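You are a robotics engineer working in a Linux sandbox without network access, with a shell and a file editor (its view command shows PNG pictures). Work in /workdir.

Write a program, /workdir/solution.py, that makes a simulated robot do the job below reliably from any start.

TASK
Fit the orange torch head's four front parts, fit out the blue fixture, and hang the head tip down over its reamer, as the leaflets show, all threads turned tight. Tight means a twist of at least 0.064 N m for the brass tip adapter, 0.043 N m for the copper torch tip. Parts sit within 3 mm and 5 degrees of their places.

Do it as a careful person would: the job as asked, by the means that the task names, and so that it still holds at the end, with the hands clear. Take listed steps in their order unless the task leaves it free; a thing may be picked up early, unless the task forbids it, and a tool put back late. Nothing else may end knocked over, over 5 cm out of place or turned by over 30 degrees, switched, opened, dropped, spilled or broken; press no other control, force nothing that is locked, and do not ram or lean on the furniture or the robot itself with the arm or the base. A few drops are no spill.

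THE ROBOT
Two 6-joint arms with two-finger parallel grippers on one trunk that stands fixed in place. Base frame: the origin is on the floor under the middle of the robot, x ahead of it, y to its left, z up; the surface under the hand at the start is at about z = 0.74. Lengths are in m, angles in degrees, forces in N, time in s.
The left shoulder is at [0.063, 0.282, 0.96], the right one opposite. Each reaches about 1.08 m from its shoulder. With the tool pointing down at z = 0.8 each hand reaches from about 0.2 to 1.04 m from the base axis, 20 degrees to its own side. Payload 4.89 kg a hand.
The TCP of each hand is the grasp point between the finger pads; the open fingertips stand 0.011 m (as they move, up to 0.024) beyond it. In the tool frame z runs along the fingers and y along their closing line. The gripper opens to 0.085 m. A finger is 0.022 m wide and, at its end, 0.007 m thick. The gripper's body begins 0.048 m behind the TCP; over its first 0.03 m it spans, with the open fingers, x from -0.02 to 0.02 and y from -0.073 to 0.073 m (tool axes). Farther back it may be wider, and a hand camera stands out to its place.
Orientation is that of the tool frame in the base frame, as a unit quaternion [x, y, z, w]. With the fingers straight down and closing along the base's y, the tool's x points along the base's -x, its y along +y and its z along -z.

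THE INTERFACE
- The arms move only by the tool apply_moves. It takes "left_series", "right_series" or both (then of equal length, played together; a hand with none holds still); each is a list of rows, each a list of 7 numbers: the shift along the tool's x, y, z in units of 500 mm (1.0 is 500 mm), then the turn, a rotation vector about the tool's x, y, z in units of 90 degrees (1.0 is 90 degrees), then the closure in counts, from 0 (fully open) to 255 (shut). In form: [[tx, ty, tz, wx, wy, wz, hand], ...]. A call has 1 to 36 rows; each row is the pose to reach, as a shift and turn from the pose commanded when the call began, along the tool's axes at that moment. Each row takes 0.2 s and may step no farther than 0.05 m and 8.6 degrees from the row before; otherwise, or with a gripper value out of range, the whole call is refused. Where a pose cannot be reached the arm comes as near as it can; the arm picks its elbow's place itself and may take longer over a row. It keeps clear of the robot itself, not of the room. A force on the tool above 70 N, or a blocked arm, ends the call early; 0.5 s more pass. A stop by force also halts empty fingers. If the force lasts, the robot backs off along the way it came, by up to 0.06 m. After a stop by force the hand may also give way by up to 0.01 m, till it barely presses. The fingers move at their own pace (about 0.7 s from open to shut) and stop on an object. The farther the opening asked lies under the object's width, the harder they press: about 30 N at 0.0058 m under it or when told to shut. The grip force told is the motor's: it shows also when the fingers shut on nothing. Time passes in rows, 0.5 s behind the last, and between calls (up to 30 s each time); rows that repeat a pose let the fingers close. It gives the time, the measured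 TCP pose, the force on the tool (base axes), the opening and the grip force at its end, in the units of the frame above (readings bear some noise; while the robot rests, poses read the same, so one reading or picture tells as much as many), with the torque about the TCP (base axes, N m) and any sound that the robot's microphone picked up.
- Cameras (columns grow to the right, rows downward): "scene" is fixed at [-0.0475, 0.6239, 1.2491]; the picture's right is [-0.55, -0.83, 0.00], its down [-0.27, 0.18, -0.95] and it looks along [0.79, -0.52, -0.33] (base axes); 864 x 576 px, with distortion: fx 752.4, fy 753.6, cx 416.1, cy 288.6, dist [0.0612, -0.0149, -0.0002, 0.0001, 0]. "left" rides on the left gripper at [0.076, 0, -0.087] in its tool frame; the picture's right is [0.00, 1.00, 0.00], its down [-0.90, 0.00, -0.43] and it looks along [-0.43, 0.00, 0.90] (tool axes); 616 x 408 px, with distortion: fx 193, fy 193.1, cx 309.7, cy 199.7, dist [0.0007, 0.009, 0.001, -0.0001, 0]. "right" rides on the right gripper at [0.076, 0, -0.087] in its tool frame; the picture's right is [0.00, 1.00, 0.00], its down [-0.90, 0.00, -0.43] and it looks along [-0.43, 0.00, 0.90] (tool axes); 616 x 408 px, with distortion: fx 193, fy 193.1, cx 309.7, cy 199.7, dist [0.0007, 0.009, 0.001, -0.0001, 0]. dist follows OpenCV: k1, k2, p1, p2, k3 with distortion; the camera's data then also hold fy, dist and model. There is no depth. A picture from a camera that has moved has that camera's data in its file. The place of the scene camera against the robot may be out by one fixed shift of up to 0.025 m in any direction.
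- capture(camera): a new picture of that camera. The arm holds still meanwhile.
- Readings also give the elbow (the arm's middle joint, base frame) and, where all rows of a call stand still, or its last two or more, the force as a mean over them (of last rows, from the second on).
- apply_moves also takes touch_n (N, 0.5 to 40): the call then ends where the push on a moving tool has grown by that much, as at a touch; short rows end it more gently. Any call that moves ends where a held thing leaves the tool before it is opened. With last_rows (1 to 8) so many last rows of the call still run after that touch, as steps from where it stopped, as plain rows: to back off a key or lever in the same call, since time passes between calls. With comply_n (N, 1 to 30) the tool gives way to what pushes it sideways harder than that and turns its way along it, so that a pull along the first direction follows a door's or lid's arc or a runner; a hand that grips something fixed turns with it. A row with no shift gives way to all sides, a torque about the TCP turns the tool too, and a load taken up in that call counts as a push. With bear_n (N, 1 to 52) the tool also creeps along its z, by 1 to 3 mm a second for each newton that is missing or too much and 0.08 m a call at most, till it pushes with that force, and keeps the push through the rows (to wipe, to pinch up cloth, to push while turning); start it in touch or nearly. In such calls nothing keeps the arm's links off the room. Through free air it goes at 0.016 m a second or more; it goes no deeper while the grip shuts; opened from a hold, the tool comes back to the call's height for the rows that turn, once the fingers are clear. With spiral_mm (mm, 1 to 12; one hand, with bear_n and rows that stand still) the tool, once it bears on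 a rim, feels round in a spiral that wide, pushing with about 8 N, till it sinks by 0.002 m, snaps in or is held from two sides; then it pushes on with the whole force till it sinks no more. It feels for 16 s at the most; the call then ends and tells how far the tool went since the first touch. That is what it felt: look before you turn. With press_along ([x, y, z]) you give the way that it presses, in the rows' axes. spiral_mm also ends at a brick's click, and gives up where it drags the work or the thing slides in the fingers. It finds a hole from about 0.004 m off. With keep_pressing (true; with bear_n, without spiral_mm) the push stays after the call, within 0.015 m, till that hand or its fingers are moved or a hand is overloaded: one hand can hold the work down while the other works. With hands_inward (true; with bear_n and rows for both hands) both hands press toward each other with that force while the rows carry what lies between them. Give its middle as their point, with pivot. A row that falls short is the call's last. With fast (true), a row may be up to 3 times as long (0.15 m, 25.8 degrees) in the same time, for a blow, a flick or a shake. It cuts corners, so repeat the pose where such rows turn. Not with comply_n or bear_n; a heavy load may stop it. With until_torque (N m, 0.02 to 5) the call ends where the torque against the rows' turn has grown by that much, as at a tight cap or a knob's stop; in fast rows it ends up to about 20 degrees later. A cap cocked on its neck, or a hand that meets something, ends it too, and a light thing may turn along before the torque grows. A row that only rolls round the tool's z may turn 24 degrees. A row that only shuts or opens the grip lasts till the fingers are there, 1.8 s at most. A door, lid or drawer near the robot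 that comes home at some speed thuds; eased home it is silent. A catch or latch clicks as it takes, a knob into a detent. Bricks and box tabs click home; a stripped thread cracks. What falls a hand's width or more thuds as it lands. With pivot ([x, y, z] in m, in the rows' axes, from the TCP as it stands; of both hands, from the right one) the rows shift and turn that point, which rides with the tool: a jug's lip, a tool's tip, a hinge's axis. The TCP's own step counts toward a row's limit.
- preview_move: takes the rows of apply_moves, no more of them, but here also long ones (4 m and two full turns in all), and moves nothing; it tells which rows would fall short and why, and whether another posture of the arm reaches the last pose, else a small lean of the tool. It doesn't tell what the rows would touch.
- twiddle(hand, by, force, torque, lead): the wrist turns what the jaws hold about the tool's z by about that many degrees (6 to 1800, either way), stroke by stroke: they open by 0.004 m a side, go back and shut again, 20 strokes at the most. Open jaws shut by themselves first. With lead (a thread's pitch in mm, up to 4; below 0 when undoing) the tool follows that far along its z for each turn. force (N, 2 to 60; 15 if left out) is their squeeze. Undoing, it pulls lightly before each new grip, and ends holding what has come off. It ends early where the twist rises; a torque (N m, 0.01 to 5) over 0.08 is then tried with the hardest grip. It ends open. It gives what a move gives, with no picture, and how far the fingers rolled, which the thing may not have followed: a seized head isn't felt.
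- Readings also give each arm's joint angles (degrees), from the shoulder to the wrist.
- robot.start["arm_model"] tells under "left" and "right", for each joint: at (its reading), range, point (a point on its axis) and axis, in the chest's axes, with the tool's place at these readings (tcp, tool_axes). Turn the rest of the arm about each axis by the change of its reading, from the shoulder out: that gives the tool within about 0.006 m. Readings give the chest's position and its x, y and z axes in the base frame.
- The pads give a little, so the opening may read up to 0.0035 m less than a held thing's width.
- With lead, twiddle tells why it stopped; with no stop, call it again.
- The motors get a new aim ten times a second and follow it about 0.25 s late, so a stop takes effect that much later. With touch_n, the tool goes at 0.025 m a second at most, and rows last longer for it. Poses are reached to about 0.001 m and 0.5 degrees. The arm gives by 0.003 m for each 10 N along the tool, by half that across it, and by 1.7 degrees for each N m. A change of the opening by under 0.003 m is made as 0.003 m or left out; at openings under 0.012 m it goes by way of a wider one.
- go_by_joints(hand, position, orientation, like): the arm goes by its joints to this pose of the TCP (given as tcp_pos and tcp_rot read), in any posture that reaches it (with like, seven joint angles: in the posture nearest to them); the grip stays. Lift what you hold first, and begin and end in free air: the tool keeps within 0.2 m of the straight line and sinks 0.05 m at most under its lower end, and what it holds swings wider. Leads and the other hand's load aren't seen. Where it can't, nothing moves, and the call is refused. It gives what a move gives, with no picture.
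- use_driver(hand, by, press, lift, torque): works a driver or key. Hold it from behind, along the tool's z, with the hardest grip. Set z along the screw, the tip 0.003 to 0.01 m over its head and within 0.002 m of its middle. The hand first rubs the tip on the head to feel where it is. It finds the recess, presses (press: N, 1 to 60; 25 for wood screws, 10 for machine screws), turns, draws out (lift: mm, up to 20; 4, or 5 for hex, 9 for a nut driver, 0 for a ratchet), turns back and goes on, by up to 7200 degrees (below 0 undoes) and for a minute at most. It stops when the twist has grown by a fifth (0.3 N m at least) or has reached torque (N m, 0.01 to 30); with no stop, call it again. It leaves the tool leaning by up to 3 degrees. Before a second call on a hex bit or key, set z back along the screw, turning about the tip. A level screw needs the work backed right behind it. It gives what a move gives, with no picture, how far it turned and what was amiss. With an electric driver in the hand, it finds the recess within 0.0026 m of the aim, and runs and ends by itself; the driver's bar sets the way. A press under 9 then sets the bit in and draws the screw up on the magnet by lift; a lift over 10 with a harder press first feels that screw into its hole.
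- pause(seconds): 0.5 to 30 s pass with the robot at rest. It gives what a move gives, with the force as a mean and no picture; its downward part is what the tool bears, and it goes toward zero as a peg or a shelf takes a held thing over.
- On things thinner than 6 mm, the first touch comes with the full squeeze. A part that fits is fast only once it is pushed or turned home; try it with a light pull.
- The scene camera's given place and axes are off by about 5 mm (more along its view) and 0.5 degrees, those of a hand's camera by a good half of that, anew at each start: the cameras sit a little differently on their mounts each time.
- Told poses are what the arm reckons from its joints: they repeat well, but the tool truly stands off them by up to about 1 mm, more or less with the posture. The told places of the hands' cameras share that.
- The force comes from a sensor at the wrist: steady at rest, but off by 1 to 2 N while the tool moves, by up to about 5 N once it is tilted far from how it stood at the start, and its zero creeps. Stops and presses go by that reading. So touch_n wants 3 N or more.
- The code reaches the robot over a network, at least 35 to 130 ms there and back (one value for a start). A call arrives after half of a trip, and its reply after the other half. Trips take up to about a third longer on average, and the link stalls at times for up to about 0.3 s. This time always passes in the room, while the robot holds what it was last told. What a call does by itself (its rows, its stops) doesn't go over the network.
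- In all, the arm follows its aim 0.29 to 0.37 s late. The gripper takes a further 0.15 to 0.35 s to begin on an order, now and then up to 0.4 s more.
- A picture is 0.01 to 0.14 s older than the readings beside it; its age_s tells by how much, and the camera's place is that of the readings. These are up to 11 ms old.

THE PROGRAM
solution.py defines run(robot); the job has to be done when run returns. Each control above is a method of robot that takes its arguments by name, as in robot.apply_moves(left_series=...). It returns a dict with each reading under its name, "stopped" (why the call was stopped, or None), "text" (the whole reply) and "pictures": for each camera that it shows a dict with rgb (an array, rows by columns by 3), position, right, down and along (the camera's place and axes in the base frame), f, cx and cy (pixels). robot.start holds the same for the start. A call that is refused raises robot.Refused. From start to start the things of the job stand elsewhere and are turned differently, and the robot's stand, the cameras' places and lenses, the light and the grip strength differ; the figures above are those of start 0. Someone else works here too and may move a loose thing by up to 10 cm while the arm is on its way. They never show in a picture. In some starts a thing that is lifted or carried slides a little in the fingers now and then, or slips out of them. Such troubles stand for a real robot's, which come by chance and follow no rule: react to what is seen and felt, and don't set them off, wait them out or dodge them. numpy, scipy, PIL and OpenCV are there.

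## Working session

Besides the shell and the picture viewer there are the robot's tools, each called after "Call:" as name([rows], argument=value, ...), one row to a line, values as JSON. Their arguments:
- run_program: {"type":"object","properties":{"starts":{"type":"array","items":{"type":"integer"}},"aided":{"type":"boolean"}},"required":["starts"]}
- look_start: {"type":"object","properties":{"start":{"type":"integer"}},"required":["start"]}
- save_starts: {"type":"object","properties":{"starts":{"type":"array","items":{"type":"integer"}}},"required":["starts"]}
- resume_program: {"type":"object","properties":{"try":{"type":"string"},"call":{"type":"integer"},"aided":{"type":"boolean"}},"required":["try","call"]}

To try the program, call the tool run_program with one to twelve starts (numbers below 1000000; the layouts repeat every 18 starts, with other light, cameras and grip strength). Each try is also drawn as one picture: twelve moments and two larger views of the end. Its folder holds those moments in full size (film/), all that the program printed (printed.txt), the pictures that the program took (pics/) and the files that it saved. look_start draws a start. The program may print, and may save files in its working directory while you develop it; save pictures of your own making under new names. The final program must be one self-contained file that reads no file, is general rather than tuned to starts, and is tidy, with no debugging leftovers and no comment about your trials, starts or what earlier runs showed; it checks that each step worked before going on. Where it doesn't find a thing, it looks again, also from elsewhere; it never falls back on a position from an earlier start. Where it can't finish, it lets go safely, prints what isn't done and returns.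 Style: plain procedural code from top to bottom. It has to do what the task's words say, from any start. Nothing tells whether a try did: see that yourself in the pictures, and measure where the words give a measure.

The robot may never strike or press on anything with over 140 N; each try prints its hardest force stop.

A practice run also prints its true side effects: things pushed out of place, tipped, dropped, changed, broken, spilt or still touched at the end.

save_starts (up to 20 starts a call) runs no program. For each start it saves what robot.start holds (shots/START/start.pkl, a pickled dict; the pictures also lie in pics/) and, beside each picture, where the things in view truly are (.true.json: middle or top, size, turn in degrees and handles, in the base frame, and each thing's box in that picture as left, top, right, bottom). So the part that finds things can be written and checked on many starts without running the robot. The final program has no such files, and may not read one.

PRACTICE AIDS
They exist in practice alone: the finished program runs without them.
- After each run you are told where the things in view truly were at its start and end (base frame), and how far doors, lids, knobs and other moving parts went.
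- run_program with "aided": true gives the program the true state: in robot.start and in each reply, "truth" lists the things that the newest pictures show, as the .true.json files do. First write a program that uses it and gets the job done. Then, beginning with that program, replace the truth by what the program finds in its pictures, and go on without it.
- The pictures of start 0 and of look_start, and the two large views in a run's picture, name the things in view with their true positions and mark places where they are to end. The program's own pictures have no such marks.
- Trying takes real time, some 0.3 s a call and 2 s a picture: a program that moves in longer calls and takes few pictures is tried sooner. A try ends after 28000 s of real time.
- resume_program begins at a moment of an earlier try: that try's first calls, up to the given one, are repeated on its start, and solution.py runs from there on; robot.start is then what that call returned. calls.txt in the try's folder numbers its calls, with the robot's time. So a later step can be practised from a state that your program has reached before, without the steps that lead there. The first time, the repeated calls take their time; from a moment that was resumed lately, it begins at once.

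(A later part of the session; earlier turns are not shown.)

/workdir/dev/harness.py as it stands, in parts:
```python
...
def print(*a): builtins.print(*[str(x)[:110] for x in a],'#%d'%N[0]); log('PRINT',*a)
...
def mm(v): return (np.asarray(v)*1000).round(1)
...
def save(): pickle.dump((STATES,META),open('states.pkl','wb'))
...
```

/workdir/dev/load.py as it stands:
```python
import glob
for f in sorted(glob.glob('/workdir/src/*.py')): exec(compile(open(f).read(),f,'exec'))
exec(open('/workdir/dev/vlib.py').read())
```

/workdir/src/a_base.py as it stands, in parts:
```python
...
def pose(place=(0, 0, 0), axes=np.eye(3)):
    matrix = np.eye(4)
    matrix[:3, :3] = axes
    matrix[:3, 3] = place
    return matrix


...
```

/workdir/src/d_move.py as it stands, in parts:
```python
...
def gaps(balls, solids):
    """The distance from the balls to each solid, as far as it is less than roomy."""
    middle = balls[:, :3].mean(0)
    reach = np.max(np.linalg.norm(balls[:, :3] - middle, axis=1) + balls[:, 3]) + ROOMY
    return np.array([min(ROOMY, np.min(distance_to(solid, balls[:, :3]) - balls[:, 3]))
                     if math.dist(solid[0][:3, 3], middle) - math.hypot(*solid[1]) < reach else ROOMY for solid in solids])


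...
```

```bash
cd /workdir && ls runs/020_start25/film; grep -E "leant|blocked" runs/020_start25/log.txt | cut -c1-140 | head -20; python3 - <<'E'
from PIL import Image
import glob
f=sorted(glob.glob('/workdir/runs/020_start25/film/*'))
ims=[Image.open(x) for x in f if 'scene' in x][-2:] or [Image.open(x) for x in f][-2:]
print(ims[0].size)
w,h=ims[0].size
m=Image.new('RGB',(1200,600))
for i,im in enumerate(ims): m.paste(im.crop((int(w*.5),int(h*.2),int(w*.8),int(h*.65))).resize((600,600),Image.BICUBIC),(600*i,0))
m.save('/workdir/v/a.png')
E
```

```text
00_0s.png
01_22s.png
02_44s.png
03_71s.png
04_115s.png
05_144s.png
06_186s.png
07_279s.png
08_330s.png
09_455s.png
10_540s.png
11_629s.png
   #156 t528 {'touch_n': 5} r n8 [0.4575, 0.0164, 0.788] F[3.9, 0.1, -1.6] w26.8 g45 the right forearm leant on something, up to 23 N
   #157 t530 {'touch_n': 3} r n16 [0.4613, 0.0169, 0.7875] F[4.0, 0.3, -1.7] w26.8 g45 the right forearm leant on something, up to 81 N | ha
PRINT nozzle: stopped in row 10 (right hand): the arm was blocked (forearm on something outside); the commanded pose is now the measured one
   #158 t532 pause{'seconds': 1.0} l n0 [0.398, 0.5189, 1.1206] F[-0.4, 0.1, 0.2] w14.0 g0 the right forearm leant on something, up to 26 N 
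   #159 t535  r n12 [0.4609, 0.016, 0.875] F[3.4, 0.3, -2.0] w26.8 g45 the right forearm leant on something, up to 24 N | hardest press of b
   #162 t540 {'touch_n': 5} r n9 [0.4581, 0.0168, 0.7882] F[3.5, 0.2, -1.8] w26.8 g44 the right forearm leant on something, up to 29 N | har
   #163 t542 {'touch_n': 3} r n15 [0.4612, 0.0176, 0.7879] F[3.1, 0.0, -1.9] w26.8 g45 the right forearm leant on something, up to 83 N | ha
PRINT nozzle: stopped in row 8 (right hand): the arm was blocked (forearm on something outside); the commanded pose is now the measured one
   #164 t543 pause{'seconds': 1.0} l n0 [0.3982, 0.5188, 1.1206] F[-0.5, 0.3, 0.5] w14.0 g0 the right forearm leant on something, up to 25 N
   #165 t547  r n12 [0.4617, 0.0163, 0.8755] F[3.9, -0.2, -2.1] w26.8 g45 the right forearm leant on something, up to 20 N | hardest press o
   #168 t551 {'touch_n': 5} r n9 [0.4574, 0.0166, 0.7882] F[3.2, 0.3, -1.3] w26.8 g45 the right forearm leant on something, up to 35 N | har
   #169 t553 {'touch_n': 3} r n16 [0.4606, 0.0174, 0.7884] F[3.4, 0.0, -1.7] w26.8 g44 the right forearm leant on something, up to 82 N | ha
PRINT nozzle: stopped in row 9 (right hand): the arm was blocked (forearm on something outside); the commanded pose is now the measured one
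   #170 t555 pause{'seconds': 1.0} l n0 [0.3984, 0.5187, 1.1206] F[-0.1, 0.2, 0.0] w14.0 g0 the right forearm leant on something, up to 16 N
   #171 t558  r n12 [0.4606, 0.0167, 0.8761] F[3.6, -0.1, -2.4] w26.8 g45 the right forearm leant on something, up to 14 N | hardest press o
   #174 t563 {'touch_n': 5} r n9 [0.4576, 0.0167, 0.7875] F[3.6, 0.2, -1.7] w26.8 g44 the right forearm leant on something, up to 24 N | har
   #175 t565 {'touch_n': 3} r n16 [0.4606, 0.0177, 0.7873] F[3.4, 0.1, -1.8] w26.8 g45 the right forearm leant on something, up to 81 N | ha
PRINT nozzle: stopped in row 9 (right hand): the arm was blocked (forearm on something outside); the commanded pose is now the measured one
   #176 t567 pause{'seconds': 1.0} l n0 [0.3981, 0.5189, 1.1206] F[-0.3, -0.1, 0.1] w14.0 g0 the right forearm leant on something, up to 27 
   #177 t570  r n12 [0.4611, 0.0164, 0.8748] F[3.3, 0.3, -1.9] w26.8 g45 the right forearm leant on something, up to 24 N | hardest press of
(640, 400)
```

View /workdir/v/a.png

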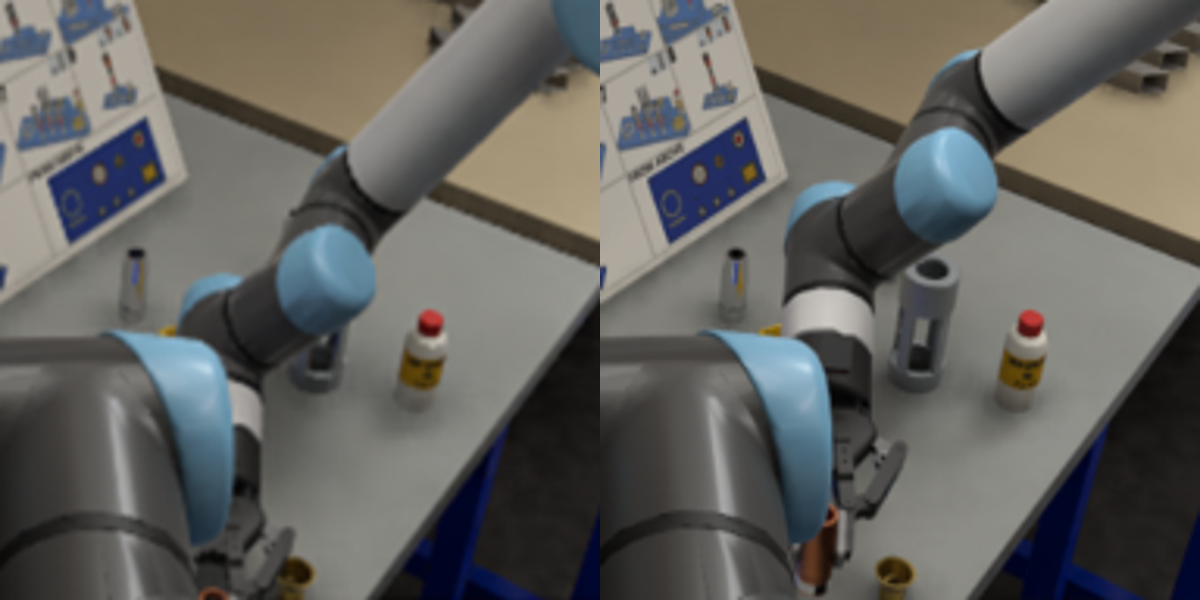

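```bash
cd /workdir && cat > /tmp/a2.py <<'E'
exec(open('/workdir/dev/load.py').read())
ALL=pickle.load(open('/tmp/pv.pkl','rb'))
for lo in (14,20,25,30,145,150,153,156,159,162,164):
    hi={14:20,20:25,25:30,30:35,145:150,150:153,153:156,156:159,159:162,162:164,164:167}[lo]
    print(lo,[ (c[0],int(j[5])) for h,T,j,c,A,H,sh,t in ALL if lo<=abs(j[4])<hi and c!='other' and (lo>=156 or c!='ok')],sum(1 for r in ALL if lo<=abs(r[2][4])<hi and r[3]=='ok'))
for front,top,wide in ((.175,.85,.185),(.15,.8,.55),(.16,.81,.55),(.17,.82,.55)):
    B=(pose([0,0,top-.1]),np.array([front,wide,.1]))
    for name,sel in (('fore',lambda A,H:A[-16:-11]),('w1',lambda A,H:A[-11:-5]),('w2',lambda A,H:A[-5:]),('hand',lambda A,H:H)):
        g=sorted(gaps(sel(A,H),[B])[0] for h,T,j,c,A,H,sh,t in ALL if c=='ok'); print(front,top,name,mm(g[:5]),end=' | ')
    print('\n  near',sorted((int(1000*sh[0]),int(1000*gaps(np.vstack([A[-16:],H]),[B])[0])) for h,T,j,c,A,H,sh,t in ALL if c=='body' and sh[0]<.04 and abs(j[4])<155))
E
python3 /tmp/a2.py; cat dev/show.py; python3 dev/show.py 020_start28:inhand_tip:0 020_start37:pregrasp_tip:1
```

```text
14 [] 4
20 [('b', 21), ('b', -34)] 4
25 [('b', -31)] 8
30 [('b', -149), ('b', -6)] 10
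145 [('b', 46), ('b', -12), ('b', 35), ('b', 171)] 18
150 [('b', 19), ('b', -132)] 10
153 [('b', -149), ('b', -126)] 2
156 [('o', 21), ('o', 62), ('b', -11), ('o', 167), ('o', 56), ('b', 135), ('o', -14), ('o', 162)] 6
159 [('o', -116), ('o', -34), ('b', 78), ('b', -154), ('b', -28), ('b', -153), ('o', 157), ('b', 87), ('o', -100), ('o', -69), ('b', 15), ('o', 6), ('b', 37)] 6
162 [('b', 23), ('b', -129), ('o', 14)] 1
164 [('o', 47), ('o', -10), ('b', 15), ('b', -149), ('o', 109), ('b', -26)] 3
0.175 0.85 fore [18.9 30.  30.  30.  30. ] | 0.175 0.85 w1 [-35.2 -30.  -21.1 -12.3  -8.1] | 0.175 0.85 w2 [-48.9 -48.5 -39.7 -24.4 -20.5] | 0.175 0.85 hand [-41.4 -38.1 -36.5 -34.3 -33.7] | 
  near [(4, -22), (6, -58), (9, -19), (10, -56), (15, -24), (17, -74), (17, -23), (23, -64), (24, -22), (25, -32), (27, -23), (29, -33), (29, -11), (35, -37)]
0.15 0.8 fore [30. 30. 30. 30. 30.] | 0.15 0.8 w1 [16.3 16.9 24.4 25.  30. ] | 0.15 0.8 w2 [ 5.   5.5 11.8 16.  21. ] | 0.15 0.8 hand [0.3 1.7 5.4 6.3 9.5] | 
  near [(4, 2), (6, -8), (9, 0), (10, -27), (15, 2), (17, -32), (17, -6), (23, -24), (24, 2), (25, -2), (27, 1), (29, -13), (29, -8), (35, -6)]
0.16 0.81 fore [30. 30. 30. 30. 30.] | 0.16 0.81 w1 [ 2.4  6.9 11.8 15.  21.4] | 0.16 0.81 w2 [-7.5 -7.3  1.8  2.7 10.2] | 0.16 0.81 hand [-9.7 -8.7 -7.6 -6.6 -1.7] | 
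  near [(4, -7), (6, -18), (9, -10), (10, -37), (15, -8), (17, -42), (17, -16), (23, -35), (24, -7), (25, -12), (27, -8), (29, -23), (29, -18), (35, -16)]
0.17 0.82 fore [30. 30. 30. 30. 30.] | 0.17 0.82 w1 [-11.3  -3.1   0.2   5.    8.5] | 0.17 0.82 w2 [-18.9 -18.5 -10.1  -8.2  -2.8] | 0.17 0.82 hand [-20.9 -19.7 -18.7 -16.6 -11.7] | 
  near [(4, -17), (6, -28), (9, -20), (10, -47), (15, -18), (17, -52), (17, -26), (23, -45), (24, -17), (25, -22), (27, -18), (29, -33), (29, -28), (35, -26)]
exec(open('/workdir/dev/load.py').read())
# show.py run:word:index ...
ims=[]
for a in sys.argv[1:]:
    run,w,i=a.split(':'); w=w.replace('_',' '); c=calls_before(run,w)[int(i)]; v=load_cap(run,c); k=w.split(' ',1)[1]
    if 'inhand' in w: p=arms[v['hand']]['load']; ims.append(overlay(v,k,held_frame(v['hand']),300,label='before')); check_grip(v,p); F=held_frame(v['hand'])
    else:
        p=min((p for p in world['steps'] if p['kind']==k and p['frame'] is not None),key=lambda p:math.dist(p['frame'][:3,3],tool_pose(v['hand'])[:3,3])); F=resting_fit([unexplained(v,part_solids(p))],k,p['frame'],.0025)[0]
    ims.append(overlay(v,k,F,300,label=a))
montage(ims,4,'/workdir/v/a.png')
(900, 300)
```

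View /workdir/v/a.png

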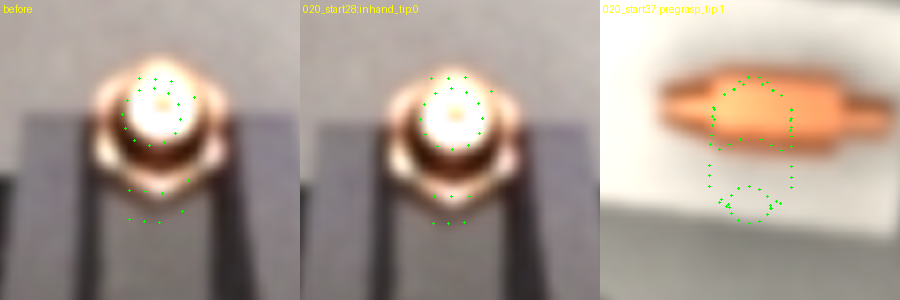

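```bash
cd /workdir && wc -l src/* && cat src/a_*.py src/b_*.py
```

```text
  198 src/a_base.py
  254 src/b_shapes.py
  184 src/c_see.py
  236 src/d_move.py
  295 src/e_find.py
  160 src/f_survey.py
  189 src/g_plan.py
  404 src/h_work.py
 1920 total
import functools
import itertools
import math

import cv2
import numpy as np
from scipy import ndimage
from scipy.spatial.transform import Rotation

HANDS = ("left", "right")
MM = 0.001
EX, EY, UP = np.eye(3)
FINGERS_DOWN = np.diag([-1.0, 1.0, -1.0])
WIDEST = 0.085
TABLE = 0.74

latest = {}
arms = {}
world = {}


class Trouble(Exception):
    """A step did not work out."""


class Lost(Trouble):
    """A thing cannot be found, however long it is looked for."""


# ---------------------------------------------------------------- poses

def unit(v):
    return v / np.maximum(np.linalg.norm(v, axis=-1, keepdims=True), 1e-12)


def turn(axis, degrees):
    return Rotation.from_rotvec(np.asarray(axis, float) * np.radians(degrees)).as_matrix()


def pose(place=(0, 0, 0), axes=np.eye(3)):
    matrix = np.eye(4)
    matrix[:3, :3] = axes
    matrix[:3, 3] = place
    return matrix


def inverse(frame):
    return pose(-frame[:3, :3].T @ frame[:3, 3], frame[:3, :3].T)


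def into_base(frame, points):
    return np.asarray(points, float) @ frame[:3, :3].T + frame[:3, 3]


def into_frame(frame, points):
    return (np.asarray(points, float) - frame[:3, 3]) @ frame[:3, :3]


def shifted(frame, shift):
    return pose(frame[:3, 3] + shift, frame[:3, :3])


def nudged(frame, change):
    """The frame shifted and turned along its own axes."""
    return frame @ pose(change[:3], Rotation.from_rotvec(change[3:]).as_matrix())


def difference(start, end):
    """Shift and rotation vector from one frame to another, in the first one's axes."""
    step = inverse(start) @ end
    return np.r_[step[:3, 3], Rotation.from_matrix(step[:3, :3]).as_rotvec()]


def angle_between(a, b):
    return np.degrees(np.arccos(np.clip(unit(a) @ unit(b), -1, 1)))


def angle_about(axis, a, b):
    """Signed angle in degrees from a to b, both square to the axis."""
    return np.degrees(np.arctan2(np.sum(np.cross(a, b) * axis, -1), np.sum(a * b, -1)))


def tilt_of(frame):
    return angle_between(frame[:3, 2], UP)


def lying(frame):
    return 30 < tilt_of(frame) < 150


def spun(frame, degrees):
    return frame @ pose(axes=turn(UP, degrees))


def wrapped(degrees, period=360.0):
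    return (degrees + period / 2) % period - period / 2


def tool_axes(yaw, pitch=0.0):
    """Fingers down, turned by yaw and leaning by pitch away from the camera's side."""
    return turn(UP, yaw) @ turn(EY, -pitch) @ FINGERS_DOWN


def straight(start, end, step=0.04, degrees=7.5):
    """Poses along the straight way from start to end, without the start."""
    change = difference(start, end)
    count = int(max(1, np.ceil(np.linalg.norm(change[:3]) / step),
                    np.ceil(np.degrees(np.linalg.norm(change[3:])) / degrees)))
    return [nudged(start, change * k / count) for k in range(1, count + 1)]


# ---------------------------------------------------------------- the arms

def learn_arms(start):
    """Take the arms' joints and the cameras' mounts from the start's readings."""
    chest = pose(start["chest position"], np.array(start["chest axes"]).T)
    real = [0, 1, 3, 4, 5, 6]
    for hand in HANDS:
        model = start["arm_model"][hand]
        points = into_base(chest, np.array(model["point"])[real])
        axes = unit(np.array(model["axis"])[real] @ chest[:3, :3].T)
        tool = chest @ pose(model["tcp"], Rotation.from_matrix(np.array(model["tool_axes"]).T).as_matrix())
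        arms[hand] = {
            "at": np.array(model["at"])[real], "range": np.array(model["range"])[real],
            "points": points, "axes": axes, "tool": tool,
            "tool_length": (tool[:3, 3] - points[4]) @ tool[:3, 2],
            "offset": np.zeros(3), "correction": np.eye(4), "closure": 0, "load": None,
        }
        arms[hand]["mount"] = inverse(tool_pose(hand)) @ told_camera(start["pictures"][hand])


def told_camera(picture):
    axes = np.array([picture["right"], picture["down"], picture["along"]], float).T
    return pose(picture["position"], Rotation.from_matrix(axes).as_matrix())


def tool_pose(hand):
    return pose(latest[hand + "_tcp_pos"] + arms[hand]["offset"], Rotation.from_quat(latest[hand + "_tcp_rot"]).as_matrix())


def other(hand):
    return HANDS[1 - HANDS.index(hand)]


def link_frames(hand, joints):
    """How each link has moved from where the arm model has it."""
    arm = arms[hand]
    turns = Rotation.from_rotvec(arm["axes"] * np.radians(joints - arm["at"])[:, None]).as_matrix()
    frames, total = [], np.eye(4)
    for point, axes in zip(arm["points"], turns):
        total = total @ pose(point - axes @ point, axes)
        frames.append(total)
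    return frames


def pose_at(hand, joints):
    return link_frames(hand, joints)[-1] @ arms[hand]["tool"]


def joints_for(hand, tool):
    """Joint angles for a tool pose in the arm's starting posture, or None if it is out of reach."""
    arm = arms[hand]
    points, axes, home = arm["points"], arm["axes"], arm["tool"]
    across = axes[1]
    wrist_home = home[:3, 3] - arm["tool_length"] * home[:3, 2]
    wrist = tool[:3, 3] - arm["tool_length"] * tool[:3, 2]
    offset = across @ (wrist_home - points[0])
    flat = (wrist - points[0]) * [1, 1, 0]
    if np.linalg.norm(flat) < abs(offset) + 0.08:
        return None
    ahead = unit((wrist_home - points[0] - offset * across) * [1, 1, 0])
    first = angle_about(axes[0], offset * across + np.sqrt(flat @ flat - offset ** 2) * ahead, flat)
    back = turn(axes[0], -first)
    wrist = points[0] + back @ (wrist - points[0])
    x, z = back @ tool[:3, 0], back @ tool[:3, 2]
    if abs(across @ z) > np.cos(np.radians(14)):
        return None
    fifth_axis = unit(np.cross(across, z)) * np.sign(np.cross(across, home[:3, 2]) @ axes[4])
    bend = angle_about(across, axes[4], fifth_axis)
    bent = turn(across, bend)
    fifth = angle_about(fifth_axis, bent @ home[:3, 2], z)
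    sixth = angle_about(z * np.sign(axes[5] @ home[:3, 2]), turn(fifth_axis, fifth) @ bent @ home[:3, 0], x)
    in_plane = np.eye(3) - np.outer(across, across)
    upper, fore = in_plane @ (points[2] - points[1]), in_plane @ (points[3] - points[2])
    span = in_plane @ (wrist - bent @ (wrist_home - points[3]) - points[1])
    a, b, c = np.linalg.norm([upper, fore, span], axis=1)
    if not 0.17 < c < a + b - 0.012:
        return None
    elbow_home = angle_about(across, upper, fore)
    elbow = np.sign(elbow_home) * np.degrees(np.arccos((c * c - a * a - b * b) / (2 * a * b))) - elbow_home
    second = angle_about(across, upper + turn(across, elbow) @ fore, span)
    joints = arm["at"] + [first, second, elbow * np.sign(axes[2] @ across),
                          (bend - second - elbow) * np.sign(axes[3] @ across), fifth, sixth]
    middle = arm["range"].mean(1)
    joints = middle + wrapped(joints - middle)
    if np.any(joints < arm["range"][:, 0] + 3) or np.any(joints > arm["range"][:, 1] - 3):
        return None
    return joints


# ---------------------------------------------------------------- the fixture (mm, from the head holder's foot on the table)

PLATE = (-85, 85, -335, 50, 16)
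BLOCK = (-20, 75, -227, -77, 70)
SPINDLE = (25, -120, 86.5)
STUD = (25, -197, 81.5)
RING = (47, -285, 38)
FRAME = (-43, -287, 26)
PEGS = [(-60, -90, 39), (-60, -147, 39), (-60, -204, 39)]
HOLDER = (0, 0, 27.7)
TRAY = (39, 71, 115, 215, 18)
SOCKETS = {"head": (0, 0, 16), "torch": (0, 0, 16), "tip": (55, 190, 12), "reamer": (55, 140, 4)}


def circle(middle, radius, count=24):
    """Points of a level circle and its tangents, anticlockwise; a negative radius runs clockwise."""
    angles = np.arange(count) * 2 * np.pi / count
    spokes = np.c_[np.cos(angles), np.sin(angles), np.zeros(count)]
    return np.c_[(middle + abs(radius) * spokes) * MM, np.sign(radius) * np.cross(UP, spokes)]


def segment(start, end, count):
    start, along = np.asarray(start, float), np.subtract(end, start)
    edges = np.empty((count, 6))
    edges[:, :3] = (start + along * (np.arange(count)[:, None] + 1) / (count + 1)) * MM
    edges[:, 3:] = along / math.hypot(*along)
    return edges


def polygon(corners, count=6):
    return np.vstack([segment(a, b, count) for a, b in zip(corners, np.roll(corners, -1, 0))])


def oblong(middle, half_x, half_y):
    return middle + np.array([[1, 1, 0], [-1, 1, 0], [-1, -1, 0], [1, -1, 0]]) * [half_x, half_y, 0]


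def hexagon(middle, across_flats):
    return circle(middle, across_flats / np.sqrt(3), 6)[:, :3] / MM


# All these edges have bare metal or table on their left and blue paint or shade on their right.
FIXTURE_EDGES = np.vstack([
    circle(HOLDER, 34.1), polygon(hexagon(HOLDER, 46.7)[::-1], 3), circle(SPINDLE, -6, 12), circle(SPINDLE, 18.1),
    circle(STUD, 4.9, 8), circle(RING, 23.1), circle(RING, -19.6), *[circle(peg, 8.15, 12) for peg in PEGS],
    polygon(oblong(FRAME, 23.6, 28.65)), polygon(oblong(FRAME, 20.7, 25.7)[::-1]),
    polygon(oblong((-47, 0, 16.7), 5.25, 31.2), 4), polygon(oblong((0, -142.5, 14.6), 84.5, 192.1)[::-1], 16)])


# ---------------------------------------------------------------- the parts

# Each part is a stack of sections along its own z, in mm: from, to, radius there and there,
# colour, and number of flats (with flats, the radius is that of the circle which touches them).
SECTIONS = {
    "head": [(0, 12, 22.8, 22.8, "plain", 6), (12, 34, 27, 27, "plain", 0), (34, 50, 28, 28, "plain", 0),
             (50, 107, 26, 26, "copper", 0), (107, 118, 26, 17.6, "copper", 0), (118, 155, 12, 12, "dark", 0),
             (155, 160, 12.6, 12.6, "brass", 0), (160, 165, 12.1, 12.1, "dark", 0), (165, 171, 19, 19, "plain", 0),
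             (171, 186, 10, 10, "brass", 0), (186, 194, 2.7, 2.7, "brass", 0)],
    "adapter": [(0, 32, 6, 6, "brass", 6)],
    "diffuser": [(0, 22, 10, 10, "plain", 0)],
    "tip": [(0, 7, 2.7, 2.7, "copper", 0), (7, 22.2, 4.7, 4.7, "copper", 6), (22.2, 29, 4.3, 2.3, "copper", 0)],
    "nozzle": [(0, 11, 13, 13, "plain", 0), (11, 46, 13.4, 13.4, "copper", 0), (46, 72, 13.4, 11.5, "copper", 0)],
    "reamer": [(0, 14, 5, 5, "plain", 0), (14, 21.7, 12.4, 12.4, "dark", 0), (21.7, 37.4, 6.6, 6.6, "plain", 0)],
    "rest": [(0, 20, 26, 26, "plain", 0), (20, 85.5, 25, 25, "open", 0), (85.5, 120, 25.9, 25.9, "plain", 0)],
    "spray cup": [(0, 14, 10.9, 10.9, "brass", 0), (14, 26, 10.9, 17, "brass", 0)],
    "flask": [(0, 70, 19, 19, "plain", 0), (70, 78, 19, 10.4, "plain", 0), (78, 93, 10.8, 10.8, "red", 0)],
    "spatter cup": [(0, 34, 20, 20, "brass", 4)],
    "reserve": [(0, 46, 13.4, 13.4, "plain", 0), (46, 72, 13.4, 11.5, "plain", 0)],
}
SECTIONS["torch"] = SECTIONS["head"][:-2] + [(z0 + 171, z1 + 171, *rest) for z0, z1, *rest in SECTIONS["nozzle"]]
# The mouths of the bores: height and radius.
MOUTHS = {"adapter": [(0, 3), (32, 3)], "diffuser": [(0, 7.25), (22, 7.25)], "nozzle": [(0, 10.5), (72, 8.25)],
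          "rest": [(0, 20), (120, 15.8)], "spray cup": [(0, 5.5), (26, 13.9)], "spatter cup": [(34, 17.5)],
          "reserve": [(0, 10.5), (72, 8.25)]}
STREAKED = {"reserve": (0, 72, 12.7), "rest": (20, 85, 25)}
GROOVES = 16.7
CUP_STRETCH = 5
HEAVY = ("head", "torch")
# Heights on each part's axis at which it is easiest to tell from the table.
MARKS = {"head": (80, 137, 58, 102), "adapter": (16, 4, 28), "diffuser": (11, 2, 20), "tip": (15, 8, 23), "nozzle": (40, 14, 68),
         "reamer": (18,), "rest": (55, 100, 10), "spray cup": (13, 3, 23), "flask": (86, 8, 40), "spatter cup": (17,),
         "reserve": (36, 5, 20, 52, 67), "torch": (80, 137, 58, 102)}
LYING_TILTS = {"head": [92], "torch": [92], "reamer": [90, 110, 63], "spray cup": [77]}
HUES = {"red": 2, "copper": 36, "brass": 74}
COLOURS = ["plain", "dark", *HUES]


def length_of(kind):
    return SECTIONS[kind][-1][1] * MM


def middle_of(kind, frame):
    return into_base(frame, UP * length_of(kind) / 2)


def corners_of(z, radius, flats):
    middle = np.array([0, 0, z])
    return hexagon(middle, 2 * radius) if flats == 6 else oblong(middle, radius, radius + CUP_STRETCH)


def rim(z, radius, flats):
    if flats:
        return polygon(corners_of(z, radius, flats), 2 + int(radius / 4))
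    return circle(np.array([0, 0, z]), radius, int(10 + 1.3 * radius))


@functools.cache
def rims_of(kind):
    """The edges of a part that do not depend on where it is seen from."""
    sections, found = SECTIONS[kind], []
    for below, (z0, z1, r0, r1, colour, flats), above in zip([None] + sections, sections, sections[1:] + [None]):
        if colour != "open":
            if below is None or abs(below[3] - r0) > 0.6:
                found.append(rim(z0, r0, flats))
            if above is None or abs(above[2] - r1) > 0.6 or above[4:] != (colour, flats):
                found.append(rim(z1, r1, flats))
    mouths = [rim(z, radius, 4 * (kind == "spatter cup")) for z, radius in MOUTHS.get(kind, [])]
    return np.vstack(found + mouths)


def inside(kind, points, margin=0.3):
    """Which points, given in the part's frame, lie within its outer shape."""
    x, y, z = np.moveaxis(np.asarray(points) / MM, -1, 0)
    spread = {0: np.hypot(x, y)}
    within = np.zeros(x.shape, bool)
    for z0, z1, r0, r1, _, flats in SECTIONS[kind]:
        if flats not in spread:
            spread[flats] = (np.maximum(abs(y), 0.866 * abs(x) + 0.5 * abs(y)) if flats == 6
                             else np.maximum(abs(x), abs(y) - CUP_STRETCH))
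        within |= (z > z0 + 0.05) & (z < z1 - 0.05) & (spread[flats] < r0 + (r1 - r0) * (z - z0) / (z1 - z0) - margin)
    return within


def unshaded(kind, points, eye):
    """Which points of a part its own body does not hide."""
    steps = np.array([1, 2, 4, 6, 9, 13, 18, 24, 32, 42, 55, 70, 90]) * MM
    return ~inside(kind, points[:, None] + unit(eye - points)[:, None] * steps[:, None]).any(1)


def outline(kind, eye):
    """The edges of a part that show from the eye, all in the part's frame."""
    sides = []
    ex, ey, ez = eye / MM
    for z0, z1, r0, r1, colour, flats in SECTIONS[kind]:
        count = int(1.8 * np.sqrt(z1 - z0)) - 2
        cosine = (r0 + (r1 - r0) / (z1 - z0) * (ez - z0)) / max(np.hypot(ex, ey), 1e-6)
        if flats:
            corners = corners_of(z0, r0, flats)
            facing = np.sum(np.cross(np.roll(corners, -1, 0) - corners, UP) * (eye / MM - corners), 1) > 0
            sides += [segment(corner, corner + UP * (z1 - z0), count) for corner in corners[facing != np.roll(facing, 1)]]
        elif colour != "open" and abs(cosine) < 0.97:
            for angle in np.arctan2(ey, ex) + np.array([-1, 1]) * np.arccos(cosine):
                spoke = np.array([np.cos(angle), np.sin(angle), 0])
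                sides.append(segment(r0 * spoke + z0 * UP, r1 * spoke + z1 * UP, count))
    edges = np.vstack([rims_of(kind), *sides])
    return edges[unshaded(kind, edges[:, :3], eye)]


def streaks(kind, eye):
    """Lines along the side of a lying part where glints or bars run that way."""
    z0, z1, radius = STREAKED[kind]
    angles = np.arctan2(eye[1], eye[0]) + np.arcsin([-0.7, -0.5, -0.2, 0.2, 0.5, 0.7])
    spokes = radius * np.c_[np.cos(angles), np.sin(angles), 0 * angles]
    return np.vstack([segment(spoke + z0 * UP, spoke + z1 * UP, 12) for spoke in spokes])


def colour_number(colour):
    return COLOURS.index(colour) if colour in COLOURS else 0


@functools.cache
def skin_of(kind):
    """Points spread over a part's sides, and the colour at each."""
    points, colours = [], []
    for z0, z1, r0, r1, colour, flats in SECTIONS[kind]:
        rings = int(np.ceil((z1 - z0) / (4 + max(r0, r1) / 4)))
        for share in (np.arange(rings) + 0.5) / rings:
            z, radius = z0 + share * (z1 - z0), r0 + share * (r1 - r0)
            ring = polygon(corners_of(z, radius, flats), 7 - flats) if flats else circle(z * UP, radius, 10)
            points.append(ring[:, :3])
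            colours += [colour_number(colour)] * len(ring)
    return np.vstack(points), np.array(colours)


@functools.cache
def hull_of(kind):
    """Balls of no size all over the part, for keeping it clear of other things."""
    points = np.vstack([skin_of(kind)[0], rims_of(kind)[::2, :3]])
    return np.c_[points, np.zeros(len(points))]


def solids_of(kind, frame):
    solids = []
    for z0, z1, r0, r1, _, flats in SECTIONS[kind]:
        across = [r0, r0 + CUP_STRETCH] if flats == 4 else [max(r0, r1) * (1.155 if flats else 1)]
        solids.append((frame @ pose(UP * (z0 + z1) / 2 * MM), np.array(across + [(z1 - z0) / 2]) * MM))
    return solids


def box_solid(frame, x0, x1, y0, y1, top):
    return frame @ pose(np.array([x0 + x1, y0 + y1, top]) * MM / 2), np.array([x1 - x0, y1 - y0, top]) * MM / 2


def walls_of(frame, x0, x1, y0, y1, top):
    return [box_solid(frame, a - 2, b + 2, c - 2, d + 2, top)
            for a, b, c, d in ((x0, x0, y0, y1), (x1, x1, y0, y1), (x0, x1, y0, y0), (x0, x1, y1, y1))]


def fixture_solids(frame):
    """Plate, block and tray, then what stands on them."""
    posts = [(HOLDER, 34), (SPINDLE, 19), (STUD, 5), (RING, 23)] + [(peg, 10) for peg in PEGS]
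    return [box_solid(frame, *PLATE), box_solid(frame, *BLOCK), box_solid(frame, *TRAY),
            box_solid(frame, FRAME[0] - 24, FRAME[0] + 24, FRAME[1] - 29, FRAME[1] + 29, FRAME[2]),
            *[(frame @ pose(np.array([x, y, top / 2]) * MM), np.array([radius, top / 2]) * MM)
              for (x, y, top), radius in posts]]


# ---------------------------------------------------------------- the leaflets' stands (from the middle of the foot edge)

LEANING = pose((0, 0, 0), turn(EY, -62)) @ pose((0.15, 0, 0))
LEAFLET_EDGES = polygon(into_base(LEANING, oblong((0, 0, 0), 0.15, 0.21)) / MM, 12)


def leaflet_solids(frame):
    return [(frame @ LEANING @ pose((0, 0, -0.003)), np.array([0.153, 0.214, 0.006])),
            (frame @ pose((0.15, 0, 0.1), turn(EY, -22)), np.array([0.008, 0.214, 0.11]))]


# ---------------------------------------------------------------- the steps, in the leaflets' order

# Part; its seat in the fixture's frame; from how high above the seat it has to come straight down; below what height it is
# on; how far to move aside when it lands on the rim (all mm); how hard to feel for it (N). The torch is the finished head.
JOB = [
    ("head", (0, 0, 16), 12, 5.5, 1.1, 5),
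    ("adapter", (0, 0, 202), 8, 5.5, 1.1, 6),
    ("diffuser", (0, 0, 202), 32, 8, 1.1, 8),
    ("tip", (0, 0, 227), 7, 5.2, 1.1, 6),
    ("nozzle", (0, 0, 187), 69, 16, 1.1, 6),
    ("reamer", (*SPINDLE[:2], 73), 14, 6, 1.1, 8),
    ("rest", (*SPINDLE[:2], 70), 42, 8, 2, 6),
    ("spray cup", (*STUD[:2], 70), 12, 7, 1.1, 6),
    ("flask", (*RING[:2], 16), 22, 9, 1.1, 6),
    ("spatter cup", (*FRAME[:2], 16), 10, 4, 1.1, 3.5),
    *[("reserve", (*peg[:2], 16), 23, 9, 1.3, 6) for peg in PEGS],
    ("torch", (*SPINDLE[:2], 361.5), 72, 15, 3, 6),
]
# The twist (N m) to which the threads are turned, the finger opening for pressing the parts that click,
# and the part that shows where another one has to go.
THREADS = {"adapter": 0.11, "tip": 0.075}
PITCH = 1.0
CLICKS = {"diffuser": 0.0155, "nozzle": 0.0135, "spray cup": 0.024}
GUIDES = {"adapter": "head", "diffuser": "adapter", "tip": "adapter", "nozzle": "diffuser", "torch": "rest"}
```

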